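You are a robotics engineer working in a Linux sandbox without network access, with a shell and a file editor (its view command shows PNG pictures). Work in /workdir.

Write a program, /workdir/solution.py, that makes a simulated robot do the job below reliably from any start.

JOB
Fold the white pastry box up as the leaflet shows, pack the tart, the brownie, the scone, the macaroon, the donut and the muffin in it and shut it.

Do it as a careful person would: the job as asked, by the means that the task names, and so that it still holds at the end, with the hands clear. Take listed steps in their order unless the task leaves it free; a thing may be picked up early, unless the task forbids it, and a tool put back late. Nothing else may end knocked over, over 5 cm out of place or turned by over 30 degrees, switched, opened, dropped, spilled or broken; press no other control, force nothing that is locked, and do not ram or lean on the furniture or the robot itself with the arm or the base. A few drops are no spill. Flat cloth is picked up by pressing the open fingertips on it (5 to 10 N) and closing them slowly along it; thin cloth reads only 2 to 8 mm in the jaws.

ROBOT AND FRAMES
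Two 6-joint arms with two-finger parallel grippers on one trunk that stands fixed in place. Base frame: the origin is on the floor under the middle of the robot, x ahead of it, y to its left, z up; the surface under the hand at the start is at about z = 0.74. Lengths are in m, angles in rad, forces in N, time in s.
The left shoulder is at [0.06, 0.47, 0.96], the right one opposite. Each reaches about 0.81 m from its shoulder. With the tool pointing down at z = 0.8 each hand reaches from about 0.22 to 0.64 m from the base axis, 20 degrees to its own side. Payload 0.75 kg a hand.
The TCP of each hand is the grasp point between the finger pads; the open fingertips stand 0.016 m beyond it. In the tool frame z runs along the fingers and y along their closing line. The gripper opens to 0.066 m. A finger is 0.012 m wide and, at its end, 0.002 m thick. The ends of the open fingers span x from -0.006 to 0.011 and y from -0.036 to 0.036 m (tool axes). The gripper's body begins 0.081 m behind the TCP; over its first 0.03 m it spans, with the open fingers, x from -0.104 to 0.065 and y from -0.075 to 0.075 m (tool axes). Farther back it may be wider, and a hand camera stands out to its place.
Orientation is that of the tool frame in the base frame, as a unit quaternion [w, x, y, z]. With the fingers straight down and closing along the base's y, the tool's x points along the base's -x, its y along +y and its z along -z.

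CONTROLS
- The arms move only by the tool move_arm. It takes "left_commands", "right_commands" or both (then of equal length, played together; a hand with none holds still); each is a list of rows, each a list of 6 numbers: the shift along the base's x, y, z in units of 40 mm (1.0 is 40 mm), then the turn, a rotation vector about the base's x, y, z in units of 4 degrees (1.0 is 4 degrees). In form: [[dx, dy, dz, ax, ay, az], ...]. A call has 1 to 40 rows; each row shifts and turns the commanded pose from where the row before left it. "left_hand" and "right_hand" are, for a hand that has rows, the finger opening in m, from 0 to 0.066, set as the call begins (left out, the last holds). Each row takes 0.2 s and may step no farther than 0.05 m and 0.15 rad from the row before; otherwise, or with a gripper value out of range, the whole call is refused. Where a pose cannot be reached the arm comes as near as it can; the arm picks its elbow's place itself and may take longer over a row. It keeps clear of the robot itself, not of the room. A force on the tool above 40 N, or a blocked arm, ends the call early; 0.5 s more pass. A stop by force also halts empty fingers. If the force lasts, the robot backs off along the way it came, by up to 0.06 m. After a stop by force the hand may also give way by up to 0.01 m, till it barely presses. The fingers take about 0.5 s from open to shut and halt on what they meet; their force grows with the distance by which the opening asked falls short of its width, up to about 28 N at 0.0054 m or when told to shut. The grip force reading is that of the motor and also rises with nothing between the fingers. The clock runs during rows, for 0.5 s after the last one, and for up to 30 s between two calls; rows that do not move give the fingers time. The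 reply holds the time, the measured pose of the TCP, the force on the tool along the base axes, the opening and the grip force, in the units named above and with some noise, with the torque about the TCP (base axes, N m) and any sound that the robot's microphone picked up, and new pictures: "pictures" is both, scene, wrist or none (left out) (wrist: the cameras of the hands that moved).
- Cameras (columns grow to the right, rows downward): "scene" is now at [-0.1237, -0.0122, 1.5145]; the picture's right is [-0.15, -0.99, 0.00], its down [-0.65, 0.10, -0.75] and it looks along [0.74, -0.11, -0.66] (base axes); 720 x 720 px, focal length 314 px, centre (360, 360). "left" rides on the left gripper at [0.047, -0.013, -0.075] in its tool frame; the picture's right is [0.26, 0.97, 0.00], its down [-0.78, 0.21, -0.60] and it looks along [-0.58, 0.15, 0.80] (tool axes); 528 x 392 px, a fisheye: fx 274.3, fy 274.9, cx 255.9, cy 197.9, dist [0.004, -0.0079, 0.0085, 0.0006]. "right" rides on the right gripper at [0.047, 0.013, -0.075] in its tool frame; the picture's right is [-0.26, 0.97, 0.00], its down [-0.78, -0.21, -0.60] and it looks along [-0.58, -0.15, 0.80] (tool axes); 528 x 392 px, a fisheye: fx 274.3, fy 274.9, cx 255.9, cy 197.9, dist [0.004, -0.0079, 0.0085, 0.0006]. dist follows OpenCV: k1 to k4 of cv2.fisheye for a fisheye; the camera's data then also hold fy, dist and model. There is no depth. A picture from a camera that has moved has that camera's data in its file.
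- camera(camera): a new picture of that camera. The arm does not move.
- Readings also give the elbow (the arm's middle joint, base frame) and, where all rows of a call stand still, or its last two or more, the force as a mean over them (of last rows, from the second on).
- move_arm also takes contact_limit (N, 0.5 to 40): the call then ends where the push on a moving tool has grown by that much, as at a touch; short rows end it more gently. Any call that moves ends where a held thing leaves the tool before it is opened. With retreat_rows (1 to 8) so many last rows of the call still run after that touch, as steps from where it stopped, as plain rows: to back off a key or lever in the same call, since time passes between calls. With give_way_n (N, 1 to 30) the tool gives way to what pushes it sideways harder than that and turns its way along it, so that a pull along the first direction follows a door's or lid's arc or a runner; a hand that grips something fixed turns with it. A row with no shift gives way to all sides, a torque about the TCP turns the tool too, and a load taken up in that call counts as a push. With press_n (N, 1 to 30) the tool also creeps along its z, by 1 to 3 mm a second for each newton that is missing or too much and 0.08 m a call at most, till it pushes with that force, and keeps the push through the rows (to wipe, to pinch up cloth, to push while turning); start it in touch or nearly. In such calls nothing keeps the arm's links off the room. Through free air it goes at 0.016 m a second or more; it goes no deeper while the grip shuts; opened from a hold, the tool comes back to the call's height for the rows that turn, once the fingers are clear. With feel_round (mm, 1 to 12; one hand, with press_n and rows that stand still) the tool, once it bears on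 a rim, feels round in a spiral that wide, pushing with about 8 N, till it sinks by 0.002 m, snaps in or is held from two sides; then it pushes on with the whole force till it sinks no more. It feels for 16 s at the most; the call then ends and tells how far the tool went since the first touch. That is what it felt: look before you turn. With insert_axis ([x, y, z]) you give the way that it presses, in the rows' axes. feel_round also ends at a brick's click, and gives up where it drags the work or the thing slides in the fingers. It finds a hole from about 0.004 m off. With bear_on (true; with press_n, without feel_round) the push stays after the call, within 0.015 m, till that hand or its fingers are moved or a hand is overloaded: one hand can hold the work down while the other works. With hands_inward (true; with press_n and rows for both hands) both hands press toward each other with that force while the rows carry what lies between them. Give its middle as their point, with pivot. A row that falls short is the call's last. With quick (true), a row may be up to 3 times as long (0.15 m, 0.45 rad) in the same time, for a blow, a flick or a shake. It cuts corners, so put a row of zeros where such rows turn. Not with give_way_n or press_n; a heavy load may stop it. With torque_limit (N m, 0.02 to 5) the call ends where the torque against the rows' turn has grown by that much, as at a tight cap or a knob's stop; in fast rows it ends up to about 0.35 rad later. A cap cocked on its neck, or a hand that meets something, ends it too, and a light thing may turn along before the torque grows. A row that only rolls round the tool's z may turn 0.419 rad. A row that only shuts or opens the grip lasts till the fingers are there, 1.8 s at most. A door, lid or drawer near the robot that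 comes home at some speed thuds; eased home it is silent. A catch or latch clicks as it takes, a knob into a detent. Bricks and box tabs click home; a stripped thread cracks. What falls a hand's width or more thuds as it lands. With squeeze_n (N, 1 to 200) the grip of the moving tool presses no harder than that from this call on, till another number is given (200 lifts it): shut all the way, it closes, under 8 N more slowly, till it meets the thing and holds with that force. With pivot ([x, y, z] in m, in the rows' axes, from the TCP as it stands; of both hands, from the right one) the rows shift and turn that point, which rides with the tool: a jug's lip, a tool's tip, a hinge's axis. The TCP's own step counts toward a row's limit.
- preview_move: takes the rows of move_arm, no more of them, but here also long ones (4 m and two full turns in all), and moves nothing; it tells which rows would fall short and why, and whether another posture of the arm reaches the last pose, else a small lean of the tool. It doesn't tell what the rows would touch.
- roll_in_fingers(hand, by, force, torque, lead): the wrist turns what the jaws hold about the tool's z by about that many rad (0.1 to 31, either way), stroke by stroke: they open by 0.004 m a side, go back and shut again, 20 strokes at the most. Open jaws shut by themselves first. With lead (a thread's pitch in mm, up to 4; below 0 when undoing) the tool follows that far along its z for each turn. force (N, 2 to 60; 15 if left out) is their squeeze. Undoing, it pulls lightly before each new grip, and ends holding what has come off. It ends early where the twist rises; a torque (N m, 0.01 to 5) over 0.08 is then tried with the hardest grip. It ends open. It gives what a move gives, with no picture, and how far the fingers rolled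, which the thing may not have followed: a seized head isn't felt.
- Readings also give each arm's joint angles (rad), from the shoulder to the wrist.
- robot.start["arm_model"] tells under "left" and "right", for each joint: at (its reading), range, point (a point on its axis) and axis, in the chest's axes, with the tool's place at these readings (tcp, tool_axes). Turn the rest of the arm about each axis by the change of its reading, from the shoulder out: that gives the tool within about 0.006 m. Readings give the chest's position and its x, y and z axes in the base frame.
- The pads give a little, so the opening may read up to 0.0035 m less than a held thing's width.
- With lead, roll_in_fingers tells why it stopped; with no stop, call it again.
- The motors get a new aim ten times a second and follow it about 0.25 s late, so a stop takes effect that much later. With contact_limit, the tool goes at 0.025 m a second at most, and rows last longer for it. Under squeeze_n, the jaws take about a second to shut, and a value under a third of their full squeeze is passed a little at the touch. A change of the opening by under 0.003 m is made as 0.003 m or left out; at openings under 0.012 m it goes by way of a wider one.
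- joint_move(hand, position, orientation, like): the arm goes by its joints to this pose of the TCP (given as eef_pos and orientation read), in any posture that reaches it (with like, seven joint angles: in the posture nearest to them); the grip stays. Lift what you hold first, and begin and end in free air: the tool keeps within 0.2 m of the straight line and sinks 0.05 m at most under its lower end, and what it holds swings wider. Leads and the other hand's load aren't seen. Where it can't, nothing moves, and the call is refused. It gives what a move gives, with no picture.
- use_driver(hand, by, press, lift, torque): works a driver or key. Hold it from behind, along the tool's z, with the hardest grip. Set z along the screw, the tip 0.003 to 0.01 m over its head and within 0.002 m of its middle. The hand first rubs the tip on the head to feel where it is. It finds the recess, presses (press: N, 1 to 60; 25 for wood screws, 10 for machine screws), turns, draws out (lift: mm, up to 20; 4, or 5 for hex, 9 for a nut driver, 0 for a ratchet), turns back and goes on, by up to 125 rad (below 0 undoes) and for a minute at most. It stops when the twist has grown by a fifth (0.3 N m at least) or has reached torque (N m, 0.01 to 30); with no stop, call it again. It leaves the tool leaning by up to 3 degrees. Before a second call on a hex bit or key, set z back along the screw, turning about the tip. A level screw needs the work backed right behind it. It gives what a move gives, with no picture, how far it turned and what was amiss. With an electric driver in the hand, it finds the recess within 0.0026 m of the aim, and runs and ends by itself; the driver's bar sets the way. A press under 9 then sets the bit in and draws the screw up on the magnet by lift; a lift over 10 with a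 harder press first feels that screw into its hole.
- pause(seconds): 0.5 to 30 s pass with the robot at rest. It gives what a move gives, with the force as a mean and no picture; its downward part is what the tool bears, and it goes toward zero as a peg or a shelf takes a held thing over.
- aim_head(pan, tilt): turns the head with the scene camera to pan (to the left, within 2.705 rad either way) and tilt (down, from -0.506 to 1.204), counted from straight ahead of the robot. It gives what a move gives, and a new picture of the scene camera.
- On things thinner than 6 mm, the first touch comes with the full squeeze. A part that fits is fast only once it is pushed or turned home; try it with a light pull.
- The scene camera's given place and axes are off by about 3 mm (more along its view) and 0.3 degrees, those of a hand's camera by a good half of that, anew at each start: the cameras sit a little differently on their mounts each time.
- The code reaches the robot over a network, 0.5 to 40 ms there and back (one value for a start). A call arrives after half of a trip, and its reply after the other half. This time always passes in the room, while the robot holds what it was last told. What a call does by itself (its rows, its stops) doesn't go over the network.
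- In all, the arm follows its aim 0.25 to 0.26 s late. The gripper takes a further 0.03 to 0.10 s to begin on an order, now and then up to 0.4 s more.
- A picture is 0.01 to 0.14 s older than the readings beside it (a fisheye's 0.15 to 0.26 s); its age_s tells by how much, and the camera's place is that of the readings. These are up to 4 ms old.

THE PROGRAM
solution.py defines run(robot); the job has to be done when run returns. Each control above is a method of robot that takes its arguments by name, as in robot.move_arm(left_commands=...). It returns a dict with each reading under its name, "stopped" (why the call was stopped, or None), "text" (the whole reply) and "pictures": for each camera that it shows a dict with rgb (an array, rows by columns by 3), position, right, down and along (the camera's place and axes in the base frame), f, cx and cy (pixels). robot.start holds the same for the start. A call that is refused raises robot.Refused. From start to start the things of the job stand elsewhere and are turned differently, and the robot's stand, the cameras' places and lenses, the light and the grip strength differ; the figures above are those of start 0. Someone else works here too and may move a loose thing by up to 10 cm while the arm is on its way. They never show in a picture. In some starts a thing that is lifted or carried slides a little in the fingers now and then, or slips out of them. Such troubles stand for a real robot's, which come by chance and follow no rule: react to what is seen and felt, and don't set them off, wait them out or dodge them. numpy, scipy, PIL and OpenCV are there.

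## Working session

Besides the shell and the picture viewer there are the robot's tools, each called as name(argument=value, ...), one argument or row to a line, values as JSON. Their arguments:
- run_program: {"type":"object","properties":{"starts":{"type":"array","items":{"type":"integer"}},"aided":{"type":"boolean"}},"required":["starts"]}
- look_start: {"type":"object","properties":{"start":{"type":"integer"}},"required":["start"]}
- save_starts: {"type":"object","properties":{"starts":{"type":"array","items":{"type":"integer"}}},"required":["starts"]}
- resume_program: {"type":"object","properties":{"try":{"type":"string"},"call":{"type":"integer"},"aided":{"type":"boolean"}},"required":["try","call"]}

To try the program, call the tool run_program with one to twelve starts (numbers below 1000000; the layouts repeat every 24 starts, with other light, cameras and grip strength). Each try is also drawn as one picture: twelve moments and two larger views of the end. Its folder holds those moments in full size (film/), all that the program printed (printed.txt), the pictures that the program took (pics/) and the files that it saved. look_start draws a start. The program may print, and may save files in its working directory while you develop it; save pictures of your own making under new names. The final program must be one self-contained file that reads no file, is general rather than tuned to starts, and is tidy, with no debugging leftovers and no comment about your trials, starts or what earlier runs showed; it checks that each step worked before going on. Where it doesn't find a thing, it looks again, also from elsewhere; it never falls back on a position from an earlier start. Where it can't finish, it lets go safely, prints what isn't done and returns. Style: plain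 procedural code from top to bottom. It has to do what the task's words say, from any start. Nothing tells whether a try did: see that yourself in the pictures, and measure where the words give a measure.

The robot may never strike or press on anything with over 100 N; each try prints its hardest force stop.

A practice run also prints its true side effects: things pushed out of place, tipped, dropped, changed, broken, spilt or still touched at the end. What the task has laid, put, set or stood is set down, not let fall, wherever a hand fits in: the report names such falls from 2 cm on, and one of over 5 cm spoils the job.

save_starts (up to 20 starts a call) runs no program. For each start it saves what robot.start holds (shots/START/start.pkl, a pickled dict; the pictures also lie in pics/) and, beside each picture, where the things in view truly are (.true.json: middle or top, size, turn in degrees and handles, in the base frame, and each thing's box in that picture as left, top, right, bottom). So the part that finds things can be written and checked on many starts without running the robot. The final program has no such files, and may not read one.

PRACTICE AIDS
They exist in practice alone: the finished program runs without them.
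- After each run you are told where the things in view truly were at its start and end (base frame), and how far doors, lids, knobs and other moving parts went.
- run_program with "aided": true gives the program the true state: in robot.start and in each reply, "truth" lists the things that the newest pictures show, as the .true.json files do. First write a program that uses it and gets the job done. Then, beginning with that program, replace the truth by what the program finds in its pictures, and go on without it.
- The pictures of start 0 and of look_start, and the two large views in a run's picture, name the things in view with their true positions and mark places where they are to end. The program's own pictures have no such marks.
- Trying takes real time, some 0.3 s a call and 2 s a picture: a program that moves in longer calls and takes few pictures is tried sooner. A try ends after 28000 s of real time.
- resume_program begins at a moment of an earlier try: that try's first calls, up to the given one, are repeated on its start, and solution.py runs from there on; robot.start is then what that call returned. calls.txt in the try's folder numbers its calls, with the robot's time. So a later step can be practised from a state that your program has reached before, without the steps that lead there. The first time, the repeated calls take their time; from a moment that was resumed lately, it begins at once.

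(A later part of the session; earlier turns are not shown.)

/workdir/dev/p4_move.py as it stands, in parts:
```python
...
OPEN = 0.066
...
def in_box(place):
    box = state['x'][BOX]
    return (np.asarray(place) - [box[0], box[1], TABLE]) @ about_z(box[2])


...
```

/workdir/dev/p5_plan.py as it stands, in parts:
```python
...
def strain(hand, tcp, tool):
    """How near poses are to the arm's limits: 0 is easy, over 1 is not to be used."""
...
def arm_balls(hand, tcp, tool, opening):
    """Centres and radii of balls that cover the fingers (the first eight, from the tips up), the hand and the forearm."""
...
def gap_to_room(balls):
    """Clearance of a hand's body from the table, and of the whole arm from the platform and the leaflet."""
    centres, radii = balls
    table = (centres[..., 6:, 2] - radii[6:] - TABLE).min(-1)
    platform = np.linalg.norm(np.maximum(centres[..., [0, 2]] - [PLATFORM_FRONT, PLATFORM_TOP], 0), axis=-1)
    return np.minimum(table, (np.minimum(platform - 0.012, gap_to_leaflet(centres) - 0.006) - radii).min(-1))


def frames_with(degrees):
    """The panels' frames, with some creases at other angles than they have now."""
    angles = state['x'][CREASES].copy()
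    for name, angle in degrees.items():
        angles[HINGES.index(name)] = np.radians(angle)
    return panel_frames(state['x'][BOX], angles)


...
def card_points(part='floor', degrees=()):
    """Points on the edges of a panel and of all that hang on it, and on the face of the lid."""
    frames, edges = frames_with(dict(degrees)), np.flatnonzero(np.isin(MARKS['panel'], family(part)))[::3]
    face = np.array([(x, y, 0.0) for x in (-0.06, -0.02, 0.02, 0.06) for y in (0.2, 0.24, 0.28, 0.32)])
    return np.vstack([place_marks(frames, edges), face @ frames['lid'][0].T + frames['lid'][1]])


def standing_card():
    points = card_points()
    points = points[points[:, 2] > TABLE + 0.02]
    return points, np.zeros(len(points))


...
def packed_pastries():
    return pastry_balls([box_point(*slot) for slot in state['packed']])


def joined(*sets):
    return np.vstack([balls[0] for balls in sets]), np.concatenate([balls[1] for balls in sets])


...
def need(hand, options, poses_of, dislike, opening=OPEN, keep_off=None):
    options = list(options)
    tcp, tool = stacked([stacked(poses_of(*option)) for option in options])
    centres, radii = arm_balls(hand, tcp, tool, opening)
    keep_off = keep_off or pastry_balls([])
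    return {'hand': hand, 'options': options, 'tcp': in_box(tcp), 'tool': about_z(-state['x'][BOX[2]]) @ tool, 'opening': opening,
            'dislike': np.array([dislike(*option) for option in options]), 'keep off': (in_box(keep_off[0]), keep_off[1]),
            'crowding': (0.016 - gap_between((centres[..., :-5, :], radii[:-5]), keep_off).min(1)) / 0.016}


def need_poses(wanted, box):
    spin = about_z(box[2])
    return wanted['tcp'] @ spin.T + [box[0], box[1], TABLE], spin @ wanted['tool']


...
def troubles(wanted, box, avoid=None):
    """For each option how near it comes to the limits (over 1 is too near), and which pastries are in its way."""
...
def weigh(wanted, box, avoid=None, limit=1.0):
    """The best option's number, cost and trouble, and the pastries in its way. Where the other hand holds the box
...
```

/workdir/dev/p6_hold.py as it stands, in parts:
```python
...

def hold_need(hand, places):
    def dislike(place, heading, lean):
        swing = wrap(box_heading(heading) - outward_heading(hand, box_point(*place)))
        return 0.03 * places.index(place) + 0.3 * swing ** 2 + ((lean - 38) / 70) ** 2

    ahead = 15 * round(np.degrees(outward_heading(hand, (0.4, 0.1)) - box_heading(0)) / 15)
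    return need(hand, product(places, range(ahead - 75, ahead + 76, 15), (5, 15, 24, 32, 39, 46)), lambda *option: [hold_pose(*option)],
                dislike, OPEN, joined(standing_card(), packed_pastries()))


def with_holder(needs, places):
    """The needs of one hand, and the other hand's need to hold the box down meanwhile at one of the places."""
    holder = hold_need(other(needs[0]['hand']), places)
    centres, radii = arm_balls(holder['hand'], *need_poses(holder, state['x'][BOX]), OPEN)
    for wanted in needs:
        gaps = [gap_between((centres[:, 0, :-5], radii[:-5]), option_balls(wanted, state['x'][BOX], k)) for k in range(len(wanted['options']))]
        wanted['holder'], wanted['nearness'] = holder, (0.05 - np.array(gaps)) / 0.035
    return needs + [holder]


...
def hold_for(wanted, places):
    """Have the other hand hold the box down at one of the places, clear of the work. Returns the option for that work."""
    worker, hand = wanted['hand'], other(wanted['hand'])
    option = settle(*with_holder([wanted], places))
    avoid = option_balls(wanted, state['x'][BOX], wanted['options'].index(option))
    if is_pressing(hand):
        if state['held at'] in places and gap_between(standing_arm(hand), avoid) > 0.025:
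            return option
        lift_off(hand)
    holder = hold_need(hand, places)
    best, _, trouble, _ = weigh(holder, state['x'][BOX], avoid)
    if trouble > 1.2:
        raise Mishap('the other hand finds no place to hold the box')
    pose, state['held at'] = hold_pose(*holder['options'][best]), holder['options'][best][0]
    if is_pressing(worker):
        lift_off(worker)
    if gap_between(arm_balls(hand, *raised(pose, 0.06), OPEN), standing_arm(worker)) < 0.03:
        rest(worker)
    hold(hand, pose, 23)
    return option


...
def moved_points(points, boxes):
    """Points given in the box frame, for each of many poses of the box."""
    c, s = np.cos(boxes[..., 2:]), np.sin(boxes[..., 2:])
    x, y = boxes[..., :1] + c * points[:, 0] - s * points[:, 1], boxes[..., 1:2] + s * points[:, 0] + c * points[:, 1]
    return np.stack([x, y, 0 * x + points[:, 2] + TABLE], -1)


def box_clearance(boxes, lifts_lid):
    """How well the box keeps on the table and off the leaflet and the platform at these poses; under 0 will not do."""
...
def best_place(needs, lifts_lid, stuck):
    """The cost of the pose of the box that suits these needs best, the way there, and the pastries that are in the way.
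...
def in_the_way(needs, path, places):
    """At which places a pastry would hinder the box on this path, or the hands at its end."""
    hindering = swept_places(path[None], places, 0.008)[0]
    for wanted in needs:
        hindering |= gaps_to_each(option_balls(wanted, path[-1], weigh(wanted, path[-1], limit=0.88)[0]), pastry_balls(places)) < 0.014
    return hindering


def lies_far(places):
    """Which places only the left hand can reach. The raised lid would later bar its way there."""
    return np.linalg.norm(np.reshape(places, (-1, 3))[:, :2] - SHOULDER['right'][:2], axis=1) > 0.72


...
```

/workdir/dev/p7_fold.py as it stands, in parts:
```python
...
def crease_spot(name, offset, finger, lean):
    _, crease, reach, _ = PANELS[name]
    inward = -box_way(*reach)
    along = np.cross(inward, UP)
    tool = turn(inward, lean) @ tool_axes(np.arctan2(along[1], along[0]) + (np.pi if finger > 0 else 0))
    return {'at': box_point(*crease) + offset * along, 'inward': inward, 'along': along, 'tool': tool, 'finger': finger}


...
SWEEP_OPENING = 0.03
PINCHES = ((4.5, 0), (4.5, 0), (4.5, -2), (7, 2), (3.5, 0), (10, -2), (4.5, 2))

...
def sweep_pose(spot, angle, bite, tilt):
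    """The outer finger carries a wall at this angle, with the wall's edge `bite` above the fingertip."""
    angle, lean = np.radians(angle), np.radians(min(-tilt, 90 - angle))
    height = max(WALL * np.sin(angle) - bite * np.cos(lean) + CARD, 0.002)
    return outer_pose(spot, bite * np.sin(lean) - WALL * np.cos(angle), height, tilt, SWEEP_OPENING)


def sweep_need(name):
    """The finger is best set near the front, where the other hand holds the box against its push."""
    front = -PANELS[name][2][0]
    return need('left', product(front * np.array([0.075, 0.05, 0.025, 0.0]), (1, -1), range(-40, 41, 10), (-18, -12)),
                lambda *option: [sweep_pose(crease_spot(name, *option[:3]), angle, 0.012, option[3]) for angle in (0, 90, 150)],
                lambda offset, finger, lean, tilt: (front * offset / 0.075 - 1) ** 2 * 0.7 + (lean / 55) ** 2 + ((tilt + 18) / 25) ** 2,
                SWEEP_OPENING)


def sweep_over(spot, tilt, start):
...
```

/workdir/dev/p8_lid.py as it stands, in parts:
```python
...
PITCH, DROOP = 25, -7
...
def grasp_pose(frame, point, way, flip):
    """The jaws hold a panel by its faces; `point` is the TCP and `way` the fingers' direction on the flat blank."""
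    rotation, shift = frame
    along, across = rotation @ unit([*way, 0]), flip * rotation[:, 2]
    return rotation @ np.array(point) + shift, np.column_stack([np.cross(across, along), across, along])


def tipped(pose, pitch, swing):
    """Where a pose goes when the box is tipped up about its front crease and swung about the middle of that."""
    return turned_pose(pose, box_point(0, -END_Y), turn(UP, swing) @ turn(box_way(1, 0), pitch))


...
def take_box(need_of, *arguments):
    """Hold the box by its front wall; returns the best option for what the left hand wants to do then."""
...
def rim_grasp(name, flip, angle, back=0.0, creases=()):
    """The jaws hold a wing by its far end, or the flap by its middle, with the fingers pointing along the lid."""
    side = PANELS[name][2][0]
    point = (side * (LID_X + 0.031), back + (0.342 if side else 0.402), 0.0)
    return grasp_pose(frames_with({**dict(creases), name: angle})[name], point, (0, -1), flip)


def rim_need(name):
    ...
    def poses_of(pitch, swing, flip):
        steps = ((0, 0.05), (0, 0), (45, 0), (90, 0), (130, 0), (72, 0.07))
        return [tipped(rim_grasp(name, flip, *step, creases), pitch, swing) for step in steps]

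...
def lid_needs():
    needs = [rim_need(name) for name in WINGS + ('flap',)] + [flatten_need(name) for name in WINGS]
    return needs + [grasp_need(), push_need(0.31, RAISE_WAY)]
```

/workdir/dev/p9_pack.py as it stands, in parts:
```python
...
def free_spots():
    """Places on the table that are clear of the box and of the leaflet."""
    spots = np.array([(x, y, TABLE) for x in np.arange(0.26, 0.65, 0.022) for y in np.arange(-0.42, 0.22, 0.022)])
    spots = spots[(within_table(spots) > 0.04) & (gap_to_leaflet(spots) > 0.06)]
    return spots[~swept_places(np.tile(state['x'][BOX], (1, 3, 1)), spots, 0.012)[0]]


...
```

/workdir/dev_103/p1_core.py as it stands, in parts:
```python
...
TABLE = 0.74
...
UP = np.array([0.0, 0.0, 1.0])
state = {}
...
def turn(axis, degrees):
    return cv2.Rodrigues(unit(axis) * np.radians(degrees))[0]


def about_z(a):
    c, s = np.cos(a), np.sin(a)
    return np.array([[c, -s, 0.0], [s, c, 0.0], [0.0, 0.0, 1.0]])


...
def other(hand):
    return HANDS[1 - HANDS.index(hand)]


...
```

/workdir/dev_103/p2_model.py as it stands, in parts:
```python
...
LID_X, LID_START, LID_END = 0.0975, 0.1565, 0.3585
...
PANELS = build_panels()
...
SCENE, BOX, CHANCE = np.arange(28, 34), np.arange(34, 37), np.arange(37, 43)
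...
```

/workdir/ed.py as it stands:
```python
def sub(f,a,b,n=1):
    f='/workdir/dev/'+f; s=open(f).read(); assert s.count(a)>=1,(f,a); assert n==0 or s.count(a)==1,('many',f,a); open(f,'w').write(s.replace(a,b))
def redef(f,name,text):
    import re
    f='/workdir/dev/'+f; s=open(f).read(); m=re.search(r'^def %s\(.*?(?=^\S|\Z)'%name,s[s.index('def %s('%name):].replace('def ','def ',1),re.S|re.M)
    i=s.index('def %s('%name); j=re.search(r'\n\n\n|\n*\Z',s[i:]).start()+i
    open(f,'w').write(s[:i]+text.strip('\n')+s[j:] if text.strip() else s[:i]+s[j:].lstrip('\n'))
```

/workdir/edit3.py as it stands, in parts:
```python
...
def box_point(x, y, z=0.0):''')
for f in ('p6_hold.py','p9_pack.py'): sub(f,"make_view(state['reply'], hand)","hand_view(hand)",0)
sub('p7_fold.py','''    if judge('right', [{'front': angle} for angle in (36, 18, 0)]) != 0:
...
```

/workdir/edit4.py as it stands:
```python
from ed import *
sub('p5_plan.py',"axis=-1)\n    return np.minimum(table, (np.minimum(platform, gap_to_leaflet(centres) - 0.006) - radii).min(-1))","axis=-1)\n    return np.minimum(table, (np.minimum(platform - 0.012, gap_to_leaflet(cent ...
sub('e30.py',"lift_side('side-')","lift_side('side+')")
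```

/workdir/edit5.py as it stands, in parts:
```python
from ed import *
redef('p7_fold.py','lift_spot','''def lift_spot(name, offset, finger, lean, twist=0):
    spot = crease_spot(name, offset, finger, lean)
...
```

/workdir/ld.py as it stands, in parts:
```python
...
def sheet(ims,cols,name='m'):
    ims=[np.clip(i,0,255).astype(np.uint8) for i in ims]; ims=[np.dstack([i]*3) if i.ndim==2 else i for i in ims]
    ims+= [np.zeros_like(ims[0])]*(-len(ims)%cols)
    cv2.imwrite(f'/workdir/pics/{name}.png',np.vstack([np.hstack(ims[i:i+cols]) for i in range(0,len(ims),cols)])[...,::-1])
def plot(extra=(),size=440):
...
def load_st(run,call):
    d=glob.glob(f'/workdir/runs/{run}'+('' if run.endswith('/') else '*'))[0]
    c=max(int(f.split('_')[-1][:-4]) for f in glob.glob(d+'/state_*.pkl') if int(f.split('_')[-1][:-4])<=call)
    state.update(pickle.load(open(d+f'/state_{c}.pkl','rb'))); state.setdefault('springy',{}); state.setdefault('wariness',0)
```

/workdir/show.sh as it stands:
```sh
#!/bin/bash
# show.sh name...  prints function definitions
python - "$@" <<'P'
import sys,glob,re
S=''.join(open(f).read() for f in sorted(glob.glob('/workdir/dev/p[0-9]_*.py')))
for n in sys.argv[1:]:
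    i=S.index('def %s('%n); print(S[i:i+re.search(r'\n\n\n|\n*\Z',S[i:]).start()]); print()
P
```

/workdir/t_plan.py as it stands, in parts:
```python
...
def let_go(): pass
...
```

```bash
cd /workdir && python - <<'E'
from ed import *
sub('p7_fold.py',"PINCHES = ((4.5, 0), (4.5, 0), (4.5, -2), (7, 2), (3.5, 0), (10, -2), (4.5, 2))","PINCHES = ((7.5, 0), (7.5, 0), (9.5, -2), (6, 2), (11, 0), (4.5, -2), (8, 2))")
sub('p7_fold.py','''    front = -PANELS[name][2][0]
    return need('left', product(front * np.array([0.075, 0.05, 0.025, 0.0]), (1, -1), range(-40, 41, 10), (-18, -12)),
                lambda *option: [sweep_pose(crease_spot(name, *option[:3]), angle, 0.012, option[3]) for angle in (0, 90, 150)],
                lambda offset, finger, lean, tilt: (front * offset / 0.075 - 1) ** 2 * 0.7 + (lean / 55) ** 2 + ((tilt + 18) / 25) ** 2,
                SWEEP_OPENING)
''','''    front = -PANELS[name][2][0]
    wanted = need('left', product(front * np.array([0.075, 0.05, 0.025, 0.0]), (1, -1), range(-40, 41, 10), (-18, -12)),
                  lambda *option: [sweep_pose(crease_spot(name, *option[:3]), angle, 0.012, option[3]) for angle in (0, 90, 150)],
                  lambda offset, finger, lean, tilt: (front * offset / 0.075 - 1) ** 2 * 0.7 + (lean / 55) ** 2 + ((tilt + 18) / 25) ** 2,
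                  SWEEP_OPENING)
    return dict(wanted, sweeps=np.vstack([card_points(name, {name: angle}) for angle in range(30, 166, 15)]))
''')
sub('p6_hold.py','''def hold_need(hand, places):
''','''def hold_need(hand, places, moving_card=np.zeros((0, 3))):
''')
sub('p6_hold.py',"dislike, OPEN, joined(standing_card(), packed_pastries()))","dislike, OPEN, joined(standing_card(), packed_pastries(), (moving_card, np.full(len(moving_card), 0.004))))")
sub('p6_hold.py',"    holder = hold_need(other(needs[0]['hand']), places)\n","    holder = hold_need(other(needs[0]['hand']), places, box_points(np.vstack([wanted['sweeps'] for wanted in needs])))\n")
E
cat dev/p8_lid.py; cat t_plan.py
```

```text
# ---------------------------------------------------------------- the lid's wings and flap
# The right hand holds the box by its front wall and tips it up, so that the left one can get round the lid.

WINGS = ('wing-', 'wing+')
PITCH, DROOP = 25, -7
OVER_WING = ((0.026, 0.055, 15), (0.028, 0.012, 15), (0.05, 0.008, 3))
FLATTEN = ((0.051, 5, 0.06), (0.053, 11, 0.054), (0.055, 17, 0.049), (0.057, 22, 0.044), (0.058, 25, 0.038), (0.058, 23, 0.031),
           (0.058, 19, 0.025), (0.057, 15, 0.021))


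def grasp_pose(frame, point, way, flip):
    """The jaws hold a panel by its faces; `point` is the TCP and `way` the fingers' direction on the flat blank."""
    rotation, shift = frame
    along, across = rotation @ unit([*way, 0]), flip * rotation[:, 2]
    return rotation @ np.array(point) + shift, np.column_stack([np.cross(across, along), across, along])


def tipped(pose, pitch, swing):
    """Where a pose goes when the box is tipped up about its front crease and swung about the middle of that."""
    return turned_pose(pose, box_point(0, -END_Y), turn(UP, swing) @ turn(box_way(1, 0), pitch))


def front_grasp(offset, flip, lean, height=0.036):
    way = np.sin(np.radians(lean)), np.cos(np.radians(lean))
    return grasp_pose(frames_with({'floor': 0, 'front': 90})['front'], (offset, -END_Y - height, 0.0023), way, flip)


def grasp_need():
    return need('right', product((0.0, -0.03, -0.06, 0.03), (1, -1), range(-40, 41, 10)),
                lambda *option: [tipped(front_grasp(*option), *stance) for stance in ((0, 0), (PITCH, 0), (40, -10))],
                lambda offset, flip, lean: (offset / 0.15) ** 2 + (lean / 60) ** 2, 0.01)


def tip_box(pitch, swing=0):
    """The right hand tips the box up about its front crease, and swings it while it is up."""
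    (pose, box), (pitch_now, swing_now), poses = state['grasp'], state['stance'], []
    if (pitch, swing) == state['stance']:
        return
    high, state['x'][BOX], state['stance'] = max(pitch, pitch_now), box, (pitch, swing)
    for start, end in (((pitch_now, swing_now), (high, swing_now)), ((high, swing_now), (high, swing)), ((high, swing), (pitch, swing))):
        poses += [tipped(pose, *stance) for stance in np.linspace(start, end, int(np.abs(np.subtract(end, start)).max() / 3) + 2)[1:]]
    state['x'][BOX] = np.r_[tipped((box_point(0, 0), np.eye(3)), 0, swing)[0][:2], box[2] + np.radians(swing)]
    set_creases({'floor': pitch, 'back': DROOP if pitch else 0}, 0.05 if pitch else 0.002)
    move({'right': poses}, touching=('right',), wait=1)


def take_box(need_of, *arguments):
    """Hold the box by its front wall; returns the best option for what the left hand wants to do then."""
    if state['arm']['right']['holds']:
        tip_box(state['stance'][0])
    if not state['arm']['right']['holds'] or choose(need_of(*arguments)) is None:
        let_go()
        option = settle(grasp_need(), need_of(*arguments), lifts_lid=True)
        rest('left')
        approach('right', front_grasp(*option, 0.085), 0.03)
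        grasp_card('right', front_grasp(*option), 'the front wall', 0.003, 0.009)
        state['arm']['right']['holds'], state['stance'] = 'box', (0, 0)
        state['grasp'] = (front_grasp(*option), state['x'][BOX].copy())
    check_jaws('right', 'the front wall', 0.003, 0.009)
    wanted = need_of(*arguments)
    return wanted['options'][weigh(wanted, state['x'][BOX])[0]]


def rim_grasp(name, flip, angle, back=0.0, creases=()):
    """The jaws hold a wing by its far end, or the flap by its middle, with the fingers pointing along the lid."""
    side = PANELS[name][2][0]
    point = (side * (LID_X + 0.031), back + (0.342 if side else 0.402), 0.0)
    return grasp_pose(frames_with({**dict(creases), name: angle})[name], point, (0, -1), flip)


def rim_need(name):
    creases = {'floor': 0, 'back': DROOP}

    def poses_of(pitch, swing, flip):
        steps = ((0, 0.05), (0, 0), (45, 0), (90, 0), (130, 0), (72, 0.07))
        return [tipped(rim_grasp(name, flip, *step, creases), pitch, swing) for step in steps]

    wanted = need('left', product((PITCH, 32, 40), (0, -10, -20, -30, 10), (1, -1)), poses_of,
                  lambda pitch, swing, flip: ((pitch - PITCH) / 30) ** 2 + (swing / 35) ** 2, 0.01)
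    lid = card_points('lid', creases)[::3]
    wanted['lid'] = in_box([[tipped((point, np.eye(3)), *option[:2])[0] for point in lid] for option in wanted['options']])
    return wanted


def fold_rim(name):
    """Take a wing or the flap by its faces and turn it up, well past the square."""
    (*stance, flip), most = take_box(rim_need, name), 135 if name == 'flap' else 125
    if tuple(stance) != state['stance']:
        rest('left')
    tip_box(*stance)
    look_over()
    start = np.clip(crease_angle(name), 0, 75)
    approach('left', rim_grasp(name, flip, start, 0.05), 0.05, height=0.2)
    grasp_card('left', rim_grasp(name, flip, start), 'the rim of the lid')
    move({'left': [rim_grasp(name, flip, angle) for angle in np.arange(most, start, -6)[::-1]]}, degrees=8.2, touching=('left',), wait=1)
    held = jaws('left')[0] > 0.0004
    move({'left': [rim_grasp(name, flip, angle) for angle in np.linspace(most, 72, 10)[1:]]}, degrees=8.2, touching=('left',))
    set_jaws('left', 0.025)
    move({'left': [rim_grasp(name, flip, 72, 0.07)]}, look=not held)
    set_creases({name: spring_back(most) + 2})
    folded = held or judge('left', [{name: angle} for angle in (65, 40, 20, 0)]) == 0
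    if stance[1]:
        rest('left')
    if not folded:
        raise Mishap('the rim of the lid slipped out of the jaws')


def flatten_need(name):
    steps = [(*step, OPEN) for step in OVER_WING] + [(depth, 0.0, tilt, opening) for depth, tilt, opening in FLATTEN[::2]]
    return need('left', product((0.0, 0.02, -0.02), (1, -1), (0, 10, -10, 20, -20)),
                lambda *option: [inner_pose(crease_spot(name, *option), *step) for step in steps],
                lambda offset, finger, lean: (offset / 0.1) ** 2 + (lean / 30) ** 2, 0.04)


def flatten_wing(name):
    """Pin the lid with one fingertip and hold a wing flat on it with the other, so that it stays in past the square."""
    option = take_box(flatten_need, name)
    tip_box(0)
    approach('left', inner_pose(crease_spot(name, *option), *OVER_WING[0], OPEN), OPEN)
    spot = crease_spot(name, *option)
    move({'left': [inner_pose(spot, *step, OPEN) for step in OVER_WING]}, step=0.01)
    pin('left', spot, 0.05, 0.0, 3, OPEN, 20, wait=1)
    for depth, tilt, opening in FLATTEN:
        pin('left', spot, depth, 0.0, tilt, opening, 20, grip={'left': opening}, wait=1)
    pin('left', spot, depth, 0.0, tilt, opening, 20, wait=35)
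    flat = tip_heights('left', spot)[1] < 0.011
    for depth, tilt, opening in FLATTEN[-3::-3]:
        pin('left', spot, depth - 0.006, 0.0, tilt, opening, 6, grip={'left': opening}, wait=1)
    move({'left': [inner_pose(spot, 0.044, 0.07, 0, OPEN)]}, grip={'left': OPEN}, look=True)
    if judge('left', [{name: angle} for angle in (97, 65)]) != 0 or not flat:
        raise Mishap('the wing does not stay in')


# ---------------------------------------------------------------- raising and shutting the lid
# The lid's ways are lists of angles of the back wall and of the lid.

RAISE_WAY = [(back, 0) for back in range(25, 91, 5)] + [(90, lid) for lid in range(5, 31, 5)]
SHUT_WAY = RAISE_WAY[:14] + [(90, lid) for lid in range(8, 74, 5)]
TUCK_PATH = ((0.027, 0.13, -25, 0.046), (0.027, 0.108, -25, 0.046), (0.051, 0.099, -25, 0.046), (0.051, 0.079, -25, 0.046),
             (0.051, 0.079, -12, 0.056), (0.051, 0.078, 0, OPEN), (0.051, 0.052, 0, OPEN))


def push_pose(heading, y, back, lid):
    """The shut fingertips bear on the outside of the lid, at this y of the flat blank."""
    rotation, shift = frames_with({'floor': 0, 'back': back, 'lid': lid})['lid']
    tool = tool_axes(box_heading(heading), about_z(box_heading(heading))[:, 0], np.interp(back + lid, (45, 110, 180), (65, 50, 25)))
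    return tip_pose(rotation @ [0, y, -0.002] + shift, tool)


def push_need(y, way):
    return need('left', product(range(-105, -29, 15), [y]), lambda *option: [push_pose(*option, *step) for step in way[::3]],
                lambda heading, _: ((heading + 90) / 70) ** 2, 0.0)


def behind_lid(option, distance):
    tcp, tool = push_pose(*option, *RAISE_WAY[0])
    return tcp + box_way(0, distance), tool


def raise_back():
    """The right hand tips the box till the left one gets under the lid, which then stands the back wall up."""
    option, flat = take_box(push_need, 0.31, RAISE_WAY), crease_angle('back') < 25
    tip_box(0)
    travel('left', behind_lid(option, 0.11), 0.09, grip={'left': 0.0})
    tip_box(PITCH + 1 if flat else 0)
    move({'left': [behind_lid(option, 0.0)]})
    tip_box(0)
    move({'left': [push_pose(*option, *step) for step in RAISE_WAY]}, touching=('left',), wait=45)
    move({'left': [push_pose(*option, *step) for step in RAISE_WAY[::-1]] + [behind_lid(option, 0.11)]}, touching=('left',), step=0.012, look=True)
    if judge('left', [{'back': back, 'lid': lid} for back, lid in ((32, 10), (0, 0))]) != 0:
        raise Mishap('the back wall does not rise')


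def backstop_pose(end, heading, lean, gap):
    """The open fingertips stand outside the front wall (end -1) or the back wall (end 1)."""
    heading = box_heading(heading - 90 * end)
    return tip_pose(box_point(0, end * (END_Y + 0.004 + gap), 0.034 + 0.005 * end), tool_axes(heading, about_z(heading)[:, 0], lean))


def backstop_need(end):
    return need('left' if end > 0 else 'right', product((0, 10, -10), (50, 45, 55) if end < 0 else (40, 30, 50)),
                lambda *option: [backstop_pose(end, *option, gap) for gap in (0.0, 0.03)],
                lambda heading, lean: (heading / 20) ** 2 + ((lean - 45 + 5 * end) / 40) ** 2, 0.04)


def tuck_poses(spot):
    return [inner_pose(spot, *step) for step in TUCK_PATH]


def shut_needs():
    return [push_need(0.27, SHUT_WAY), backstop_need(-1), front_need(tuck_poses, 0.046), backstop_need(1)]


def shut_lid():
    """The left hand lowers the lid; the right one takes it over, bends the flap in and presses it home.
    Each time the other hand keeps the box from sliding. The flap's spring then holds the lid shut."""
    needs = shut_needs()
    settle(*needs, lifts_lid=True)
    push, front, tuck, back = (insist(wanted) for wanted in needs)
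    approach('right', raised(backstop_pose(-1, *front, 0.03), 0.07), 0.04)
    move({'right': [backstop_pose(-1, *front, gap) for gap in (0.02, 0.0)]}, step=0.01)
    travel('left', behind_lid(push, 0.11), 0.09, grip={'left': 0.0})
    move({'left': [push_pose(*push, *step) for step in SHUT_WAY]}, touching=('left',), step=0.012, wait=20)
    set_creases({'back': 90, 'lid': SHUT_WAY[-1][1]}, 0.03)
    state['arm']['left']['holds'] = 'lid'
    move({'right': [backstop_pose(-1, *front, 0.05)]})
    approach('right', inner_pose(crease_spot('front', *tuck), -0.02, 0.15, -25, 0.046), 0.046, height=0.1)
    spot = crease_spot('front', *tuck)
    poses = tuck_poses(spot)
    move({'right': poses[:2]}, step=0.01, touching=('right',))
    lift_off('left', 0.04)
    state['arm']['left']['holds'] = None
    move({'left': [raised(backstop_pose(1, *back, 0.025), 0.11), backstop_pose(1, *back, 0.025)]}, grip={'left': 0.04})
    move({'left': [backstop_pose(1, *back, 0.0)]}, step=0.006, touching=('left',))
    for pose, step in zip(poses[2:-1], TUCK_PATH[2:]):
        move({'right': [pose]}, grip={'right': step[3]}, step=0.004, degrees=3, touching=('right',), wait=1)
    move({'right': poses[-1:]}, push={'right': pressing(6, inner_tip(spot, OPEN))}, step=0.003, wait=60)
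    move({'right': [inner_pose(spot, 0.051, 0.075, 0, OPEN)]}, step=0.002, touching=('right',))
    move({'left': [backstop_pose(1, *back, 0.04), raised(backstop_pose(1, *back, 0.04), 0.1)]}, step=0.012)
    move({'right': [inner_pose(spot, -0.03, 0.15, -25, OPEN)]}, wait=15, look=True)
    judge('right', [{'back': back, 'lid': lid, 'flap': flap} for back, lid, flap in ((88, 90, 90), (87, 80, 90), (80, 65, 72), (48, 42, 70))])
    if crease_angle('back') + crease_angle('lid') < 174:
        raise Mishap('the lid springs open')


def lid_needs():
    needs = [rim_need(name) for name in WINGS + ('flap',)] + [flatten_need(name) for name in WINGS]
    return needs + [grasp_need(), push_need(0.31, RAISE_WAY)]


exec(open('/workdir/ld.py').read())
import time
TP=pickle.load(open('true_pose.pkl','rb'))
def find_pastries(): pass
def let_go(): pass
def rest(h): pass
def drag_box(h,o,c):
    state['x'][BOX]+=c; t=state['x'][BOX]; out.append('%s[%s](%.0f,%.0f,%.0f)'%(h[0].upper(),o[0] if isinstance(o[0],str) else 'drag',t[0]*1000,t[1]*1000,np.degrees(t[2])))
def carry_box(h,o,c): drag_box(h,o,c)
def carry_pastry(p,tn):
    c,h,s,e=plan_carry(p,tn); state['loose']=[q for q in state['loose'] if q is not p]
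    out.append('%s%s%d(%.0f,%.0f)'%(p['name'][:2],h[0].upper(),s[2],e[0][0]*100,e[0][1]*100) if not is_in_box(np.r_[e[0][:2],0]) else '%s%s%d'%(p['name'][:2],h[0].upper(),s[2]))
    return dict(p,at=np.r_[e[0][:2],0.755],turn=p['turn']+e[1]-s[1])
def count_packed(): pass
def stage(name,needs,lifts):
    t=time.time(); out.append('|'+name)
    try: make_room(needs(),lifts)
    except Mishap as m: out.append('MISHAP '+str(m))
    tr=[weigh(n,state['x'][BOX])[2] for n in needs()]
    out.append('%s%.2f#%d %.0fs'%('!!' if max(tr)>1 else '',max(tr),np.argmax(tr),time.time()-t))
    if PLOT: ims.append(plot(size=300))
def setup(s):
    r=pickle.load(open(f'shots/{s}/start.pkl','rb'))
    class R: start=r
    start_estimate(); start_arms(R); state.update({'edges': [], 'leaflet': None, 'loose': [], 'packed': [], 'empty': [],'springy':{},'wariness':0})
    state['x'][BOX]=TP[s%24]; find_room(make_view(r,'scene'))
    T=json.load(open(glob.glob(f'shots/{s}/pics/*scene*.true.json')[0]))['things']
    state['loose']=[{'at':np.r_[t['centre'][:2],0.755],'name':t['name'],'turn':np.radians(t['yaw']) if t['name']=='brownie' else np.nan} for t in T if t['name'] in PASTRY_NAMES]
def step(name,needs,lifts=False):
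    n=len(out); t=time.time()
    try: settle(*needs(),lifts_lid=lifts)
    except Mishap as m: out.append('MISHAP '+str(m))
    if len(out)>n:
        out.insert(n,'<'+name); out.append('%.0fs>'%(time.time()-t))
        if PLOT: ims.append(plot(size=300))
def held(n,places): return lambda: with_holder([n()],places)
def do_side(name):
    step('lift',lambda:[lift_need(name)]); step('sweep',held(lambda:sweep_need(name),FRONT_HOLDS))
    set_creases(dict(zip(family(name),(92,-41,-41))))
PLOT='-p' in sys.argv; ims=[]
for s in [int(a) for a in sys.argv[1:] if a!='-p'] if __name__=='__main__' else []:
    setup(s)
    out=['%d: (%.0f,%.0f,%.0f)'%(s,TP[s%24][0]*1000,TP[s%24][1]*1000,np.degrees(TP[s%24][2]))]
    if PLOT: ims.append(plot(size=300))
    first=easier_side(); second=SIDES[1-SIDES.index(first)]
    stage(first,lambda:side_needs(first),False); do_side(first)
    stage('walls',lambda:side_needs(second,ear_needs()),False); do_side(second)
    for n in EARS: step(n,held(lambda:ear_need(n),FRONT_HOLDS)); set_creases({n:78})
    for n in EARS[::-3]: step('sq '+n,held(lambda:squeeze_need(n),FRONT_HOLDS)); set_creases({n:95})
    stage('front',front_needs,False)
    step('raise',raise_needs); set_creases({'front':36}); step('roll',held(roll_need,FLOOR_HOLDS))
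    set_creases(dict.fromkeys(SIDES+EARS,90)); set_creases({'front':90,'top':88,'inner':92})
    stage('lid',lid_needs,True)
    for n in WINGS+('flap',): step(n,lambda:[grasp_need(),rim_need(n)],True); set_creases({n:66})
    for n in WINGS: step('fl '+n,lambda:[grasp_need(),flatten_need(n)],True); set_creases({n:97})
    step('back',lambda:[grasp_need(),push_need(0.31,RAISE_WAY)],True)
    set_creases({'back':35,'lid':10})
    stage('pack',pack_needs,True); t=time.time()
    pickle.dump({k:v for k,v in state.items() if k not in('robot','reply')},open('/tmp/mock_%d.pkl'%s,'wb'))
    for k in range(14):
        if state['loose']:
            try: pack_one()
            except Mishap as m: out.append('MISHAP '+str(m)+str([(p['name'],(p['at'][:2]*1000).round()) for p in state['loose']])); break
    step('shut',shut_needs,True)
    print(' '.join(out),flush=True)
if PLOT: sheet(ims,6)
```

```bash
cd /workdir && python - <<'E'
from ed import *
sub('p7_fold.py',"sweeps=np.vstack([card_points(name, {name: angle}) for angle in range(30, 166, 15)]))","sweeps=in_box(np.vstack([card_points(name, {name: angle}) for angle in range(30, 166, 15)])))")
sub('p6_hold.py',"box_points(np.vstack([wanted['sweeps'] for wanted in needs])))","moved_points(np.vstack([wanted['sweeps'] for wanted in needs]), state['x'][BOX]))")
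sub('p5_plan.py',"(in_box(keep_off[0]), keep_off[1]),\n","(in_box(keep_off[0]), keep_off[1]),\n            'sweeps': np.zeros((0, 3)),\n")
sub('p6_hold.py',"    holder = hold_need(hand, places)\n    best,","    holder = with_holder([wanted], places)[1]\n    best,")
E
cat > t_s.py <<'E'
exec(open('/workdir/t_plan.py').read().split("PLOT='-p'")[0])
out=[]
load_st('111_start26',602)
for p,xy in zip(state['loose'],[(538,-83),(439,-155),(610,-194),(604,-116),(526,-197),(562,-266)]): p['at']=np.r_[np.array(xy)/1000,0.755]; p['turn']=np.nan; p['name']='p%d'%xy[0]
state['loose'][0]['turn']=np.radians(-77)
needs=lid_needs(); ims=[plot(size=520)]
for stuck in (np.zeros(6,bool),np.array([1,0,0,0,0,0],bool),np.array([0,1,0,0,0,0],bool),np.ones(6,bool)):
    c,path,blocked=best_place(needs,True,stuck)
    print(round(c,1),path[-1]*[1000,1000,57.3],blocked*1,np.array([weigh(n,path[-1],limit=.88)[2] for n in needs]).round(2).tolist(),[weigh(n,path[-1],limit=.88)[3].nonzero()[0].tolist() for n in needs])
spots=free_spots(); h=in_the_way(needs,path,spots)|lies_far(spots)
state['x'][BOX]=path[-1]
ims.append(plot([(spots[h],(255,0,0)),(spots[~h],(0,0,255))],size=520)); sheet(ims,2)
E
OMP_NUM_THREADS=1 python t_s.py
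```

```text
14.9 [517.5   0.   38. ] [1 0 0 0 0 0] [0.48, 0.39, 1.59, 0.0, 0.0, 0.65, 0.85] [[], [], [], [], [], [0], []]
25.7 [517.5   0.   38. ] [1 0 0 0 0 0] [0.48, 0.39, 1.59, 0.0, 0.0, 0.65, 0.85] [[], [], [], [], [], [0], []]
14.9 [517.5   0.   38. ] [1 0 0 0 0 0] [0.48, 0.39, 1.59, 0.0, 0.0, 0.65, 0.85] [[], [], [], [], [], [0], []]
25.7 [517.5   0.   38. ] [1 0 0 0 0 0] [0.48, 0.39, 1.59, 0.0, 0.0, 0.65, 0.85] [[], [], [], [], [], [0], []]
```

View /workdir/pics/m.png

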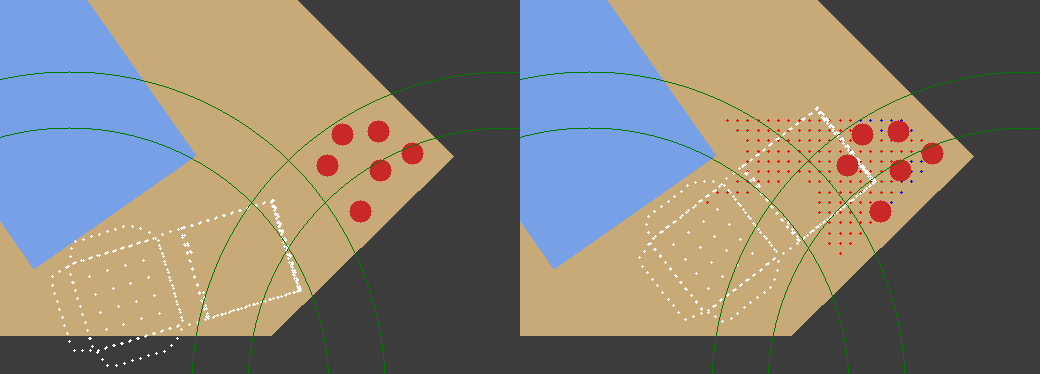

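```bash
cd /workdir && ./show.sh build_marks | head -40; cat > t_s.py <<'E'
exec(open('/workdir/t_plan.py').read().split("PLOT='-p'")[0])
out=[]
load_st(sys.argv[1],int(sys.argv[2])); state['loose']=[]
print(state['leaflet'])
needs=lid_needs()
for yaw in (-2,8,13,18,23,28,33,38):
    print('yaw',yaw)
    for x in np.arange(0.52,0.33,-0.02):
        row=''
        for y in np.arange(0.14,-0.1,-0.02):
            b=np.array([x,y,np.radians(yaw)])
            if box_clearance(b,True)<0: row+='  .    '; continue
            t=[weigh(n,b)[2] for n in needs]
            row+=''.join(c if v<0.88 else c.upper() if v<1 else '_' for c,v in zip('abfcdgp',t)).replace('cdg','')[:6].ljust(7)
        if row.strip(' .'): print('%.2f'%x,row)
E
OMP_NUM_THREADS=1 python t_s.py 111_start26 602
```

```text
def build_marks(spacing=0.006):
    """Points along the panels' outlines: panel, place, direction, outward normal, and the panel
    that lies beyond the point on the flat blank, if there is one."""
    marks = []
    for name, (parent, crease, reach, outline) in PANELS.items():
        corners = np.array(outline)
        for a, b in zip(corners, np.roll(corners, -1, 0)):
            length = np.linalg.norm(b - a)
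            along = (b - a) / length
            normal = np.array([along[1], -along[0]])
            normal *= np.sign(normal @ (a - corners.mean(0)))
            for d in np.arange(0.004, length - 0.003, spacing):
                p = a + along * d
                beyond = [n for n in PANELS if n != name and inside_outline(PANELS[n][3], p + normal * 0.004)]
                marks.append((name, p, along, normal, beyond[0] if beyond else ''))
    return {key: np.array([m[i] for m in marks]) for i, key in enumerate(('panel', 'at', 'along', 'out', 'beyond'))}

{'at': array([0.4, 0.4]), 'facing': array([-0.8, -0.6]), 'half': np.float64(0.21117775512337755)}
yaw -2
yaw 8
yaw 13
yaw 18
0.46   .      .      .      .      .      .      .      .      .      .      .    ab_p   
0.44   .      .      .      .      .      .      .      .      .      .    ab_p     .    
0.42   .      .      .      .      .      .      .      .    ab_P   ab_P     .      .    
yaw 23
0.48   .      .      .      .      .      .      .      .      .      .      .    ab_p   
0.46   .      .      .      .      .      .      .      .      .    ab_P   ab_P   ab_P   
0.44   .      .      .      .      .      .      .      .    ab__   ab__   ab__     .    
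yaw 28
0.52   .      .      .      .      .      .      .      .      .      .      .    ab_p   
0.50   .      .      .      .      .      .      .      .      .      .    ab_P   ab_P   
0.48   .      .      .      .      .      .      .      .    ab__   ab_P   ab_p   ab_P   
0.46   .      .      .      .      .      .      .    ab__   ab__   ab__   ab__   ab__   
yaw 33
0.52   .      .      .      .      .      .      .      .      .    ab_p   ab_P   ab_P   
0.50   .      .      .      .      .      .      .      .    ab_P   ab_p   ab_P   ab_P   
0.48   .      .      .      .      .      .    ab__   ab__   ab__   ab__   ab__   ab__   
yaw 38
0.52   .      .      .      .      .      .      .    ab_p   ab_p   ab_P   ab_p   ab_p   
0.50   .      .      .      .      .      .    ab__   ab__   ab__   ab__   ab__   ab__   
```

```bash
cd /workdir && cat > t_s2.py <<'E'
exec(open('/workdir/t_plan.py').read().split("PLOT='-p'")[0])
np.set_printoptions(precision=2)
load_st('111_start26',602); state['loose']=[]
w=rim_need('flap')
for b in ([0.44,-0.04,18],[0.42,-0.02,18],[0.52,0,38]):
    b=np.array(b)*[1,1,np.pi/180]; t=troubles(w,b)[0]; tcp,tool=need_poses(w,b); balls=arm_balls('left',tcp,tool,w['opening'])
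    print(b)
    for k in np.argsort(t)[:5]:
        lid=w['lid'][k]@about_z(b[2]).T+[b[0],b[1],TABLE]
        print(w['options'][k],'%.2f'%t[k],'strain',strain('left',tcp[k],tool[k]),'room',(0.025-gap_to_room((balls[0][k],balls[1])))/0.02,'lid %.2f'%((0.025-gap_to_room((lid,np.zeros(len(lid)))))/0.02))
E
OMP_NUM_THREADS=1 python t_s2.py; time OMP_NUM_THREADS=1 python t_plan.py 2; nproc
```

```text
[ 0.44 -0.04  0.31]
(25, 0, 1) 1.32 strain [0.41 0.38 0.83 0.   1.32 0.01] room [-3.37 -3.   -6.18 -7.84 -6.66 -9.19] lid -1.89
(25, 0, -1) 1.32 strain [0.41 0.38 0.   0.   1.32 0.  ] room [-1.23 -1.62 -4.34 -6.14 -5.94 -8.27] lid -1.89
(25, -10, 1) 1.83 strain [0.1  0.05 1.3  0.23 1.14 0.5 ] room [ 1.83  1.08 -2.6  -4.94 -5.19 -5.87] lid 0.48
(25, 10, 1) 1.88 strain [1.88 1.66 0.   0.   1.43 0.  ] room [-0.72 -0.22 -4.59 -5.35 -5.08 -8.02] lid -0.41
(25, 10, -1) 1.88 strain [1.88 1.66 0.   0.   1.43 0.  ] room [-0.72 -0.22 -4.42 -5.17 -4.86 -7.9 ] lid -0.41
[ 0.42 -0.02  0.31]
(25, 0, 1) 1.08 strain [0.54 0.58 0.9  0.   1.08 0.03] room [-2.63 -2.71 -6.41 -7.17 -6.04 -9.42] lid -1.14
(25, 0, -1) 1.08 strain [0.54 0.58 0.   0.   1.08 0.  ] room [-1.46 -1.85 -4.57 -6.37 -6.17 -8.47] lid -1.14
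(25, -10, 1) 1.55 strain [0.04 0.   1.38 0.23 0.89 0.53] room [ 1.55  0.85 -2.83 -5.17 -5.42 -6.1 ] lid 0.25
(32, -10, -1) 1.70 strain [0.   0.   0.   0.02 1.7  0.  ] room [ 0.44  0.37 -4.29 -6.16 -5.43 -8.41] lid -1.08
(32, -10, 1) 1.70 strain [0.52 0.48 0.92 0.19 1.7  0.36] room [-1.27 -1.63 -5.36 -6.63 -6.75 -8.16] lid -1.08
[0.52 0.   0.66]
(25, -10, -1) 1.61 strain [0.39 0.29 0.   0.   1.61 0.  ] room [-0.23 -0.24 -2.42 -3.34 -2.37 -6.2 ] lid 1.00
(25, -10, 1) 1.61 strain [0.39 0.29 0.71 0.   1.61 0.  ] room [-2.35 -2.36 -4.25 -5.07 -4.34 -6.85] lid 1.00
(25, 0, -1) 1.80 strain [1.8  1.47 0.   0.   1.71 0.  ] room [-0.9  -0.96 -6.01 -6.35 -4.82 -9.1 ] lid -1.55
(25, 0, 1) 1.80 strain [1.8  1.47 0.   0.   1.71 0.  ] room [-0.9  -0.96 -6.07 -7.2  -6.87 -9.35] lid -1.55
(25, 10, -1) 1.92 strain [1.92 1.55 0.   0.   1.71 0.  ] room [-0.71  0.06 -4.06 -5.03 -5.05 -7.74] lid -1.46
2Traceback (most recent call last):
  File "/workdir/t_plan.py", line 45, in <module>
    first=easier_side(); second=SIDES[1-SIDES.index(first)]
  File "<string>", line 195, in easier_side
  File "<string>", line 195, in <lambda>
  File "<string>", line 288, in best_place
Mishap: there is no room for the box

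real	0m1.235s
user	0m1.102s
sys	0m0.124s
```

```bash
cd /workdir && python - <<'E'
from ed import *
redef('p8_lid.py','rim_grasp','''def rim_grasp(name, flip, slant, angle, back=0.0, creases=()):
    """The jaws hold a wing by its far end, or the flap by its middle. The fingers point along the lid, but for a slant."""
    side, way = PANELS[name][2][0], turn(UP, slant) @ [0, -1, 0]
    point = np.array([side * (LID_X + 0.031), 0.342 if side else 0.402, 0.0]) - back * way
    return grasp_pose(frames_with({**dict(creases), name: angle})[name], point, way[:2], flip)
''')
s=open('dev/p8_lid.py').read()
s=s.replace("def poses_of(pitch, swing, flip):","def poses_of(pitch, swing, *grasp):").replace("tipped(rim_grasp(name, flip, *step","tipped(rim_grasp(name, *grasp, *step")
s=s.replace("""    wanted = need('left', product((PITCH, 32, 40), (0, -10, -20, -30, 10), (1, -1)), poses_of,
                  lambda pitch, swing, flip: ((pitch - PITCH) / 30) ** 2 + (swing / 35) ** 2, 0.01)""",
"""    pitches, slants = ((PITCH, 21, 18), (0, 20, -20)) if name == 'flap' else ((PITCH, 32, 40), (0,))
    wanted = need('left', product(pitches, (0, -10, -20, 10), (1, -1), slants), poses_of,
                  lambda pitch, swing, flip, slant: ((pitch - PITCH) / 20) ** 2 + (swing / 35) ** 2 + (slant / 35) ** 2, 0.01)""")
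a=s.index("def fold_rim"); b=s.index("def flatten_need")
t=s[a:b].replace("(*stance, flip), most = take_box(rim_need, name), 135 if name == 'flap' else 125\n    if tuple(stance) != state['stance']:",
 "option, most = take_box(rim_need, name), 135 if name == 'flap' else 125\n    stance, grasp = option[:2], option[2:]\n    if stance != state['stance']:").replace("name, flip,","name, *grasp,")
open('dev/p8_lid.py','w').write(s[:a]+t+s[b:])
s=open('t_plan.py').read()
s=s.replace("def let_go(): pass","def let_go(): pass\n_s=open('dev_103/p3_room.py').read(); exec(_s[_s.index('def find_room'):_s.index('def within_table')])")
open('t_plan.py','w').write(s)
E
OMP_NUM_THREADS=1 python t_s.py 111_start26 602; OMP_NUM_THREADS=1 python t_s2.py | cut -c1-150 | head -8
```

```text
{'at': array([0.4, 0.4]), 'facing': array([-0.8, -0.6]), 'half': np.float64(0.21117775512337755)}
yaw -2
yaw 8
yaw 13
yaw 18
0.46   .      .      .      .      .      .      .      .      .      .      .    abfp   
0.44   .      .      .      .      .      .      .      .      .      .    abfp     .    
0.42   .      .      .      .      .      .      .      .    abfP   abfP     .      .    
yaw 23
0.48   .      .      .      .      .      .      .      .      .      .      .    abfp   
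0.46   .      .      .      .      .      .      .      .      .    abfP   abfP   abfP   
0.44   .      .      .      .      .      .      .      .    abf_   abf_   abf_     .    
yaw 28
0.52   .      .      .      .      .      .      .      .      .      .      .    ab_p   
0.50   .      .      .      .      .      .      .      .      .      .    abFP   abfP   
0.48   .      .      .      .      .      .      .      .    abf_   abfP   abfp   abFP   
0.46   .      .      .      .      .      .      .    abf_   abf_   abF_   ab__   abF_   
yaw 33
0.52   .      .      .      .      .      .      .      .      .    ab_p   abFP   abFP   
0.50   .      .      .      .      .      .      .      .    abFP   ab_p   abFP   ab_P   
0.48   .      .      .      .      .      .    abf_   abf_   abF_   abf_   abf_   abF_   
yaw 38
0.52   .      .      .      .      .      .      .    abfp   abFp   abFP   ab_p   ab_p   
0.50   .      .      .      .      .      .    ab__   abF_   abf_   abf_   ab__   ab__   
[ 0.44 -0.04  0.31]
(18, 0, -1, 0) 0.43 strain [0.35 0.33 0.   0.   0.43 0.  ] room [ 0.41 -0.1  -2.63 -4.58 -4.89 -5.63] lid -0.36
(21, 0, -1, 0) 0.81 strain [0.44 0.41 0.   0.   0.81 0.  ] room [-0.28 -0.74 -3.28 -5.18 -5.34 -6.74] lid -0.86
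(21, 10, -1, -20) 1.05 strain [0.93 0.97 0.   0.   1.05 0.  ] room [ 0.27  0.23 -3.02 -3.86 -3.84 -6.31] lid 0.68
(25, -10, -1, 20) 1.06 strain [0.   0.   0.09 0.   0.21 0.  ] room [ 1.05  1.06 -3.04 -5.08 -5.33 -6.94] lid 0.48
(21, 10, 1, -20) 1.07 strain [0.93 0.97 1.07 0.   1.05 0.03] room [ 0.27  0.23 -3.16 -3.98 -4.   -6.79] lid 0.68
[ 0.42 -0.02  0.31]
(21, 0, -1, 0) 0.59 strain [0.55 0.59 0.   0.   0.58 0.  ] room [-0.51 -0.97 -3.51 -5.41 -5.57 -6.95] lid -0.11
```

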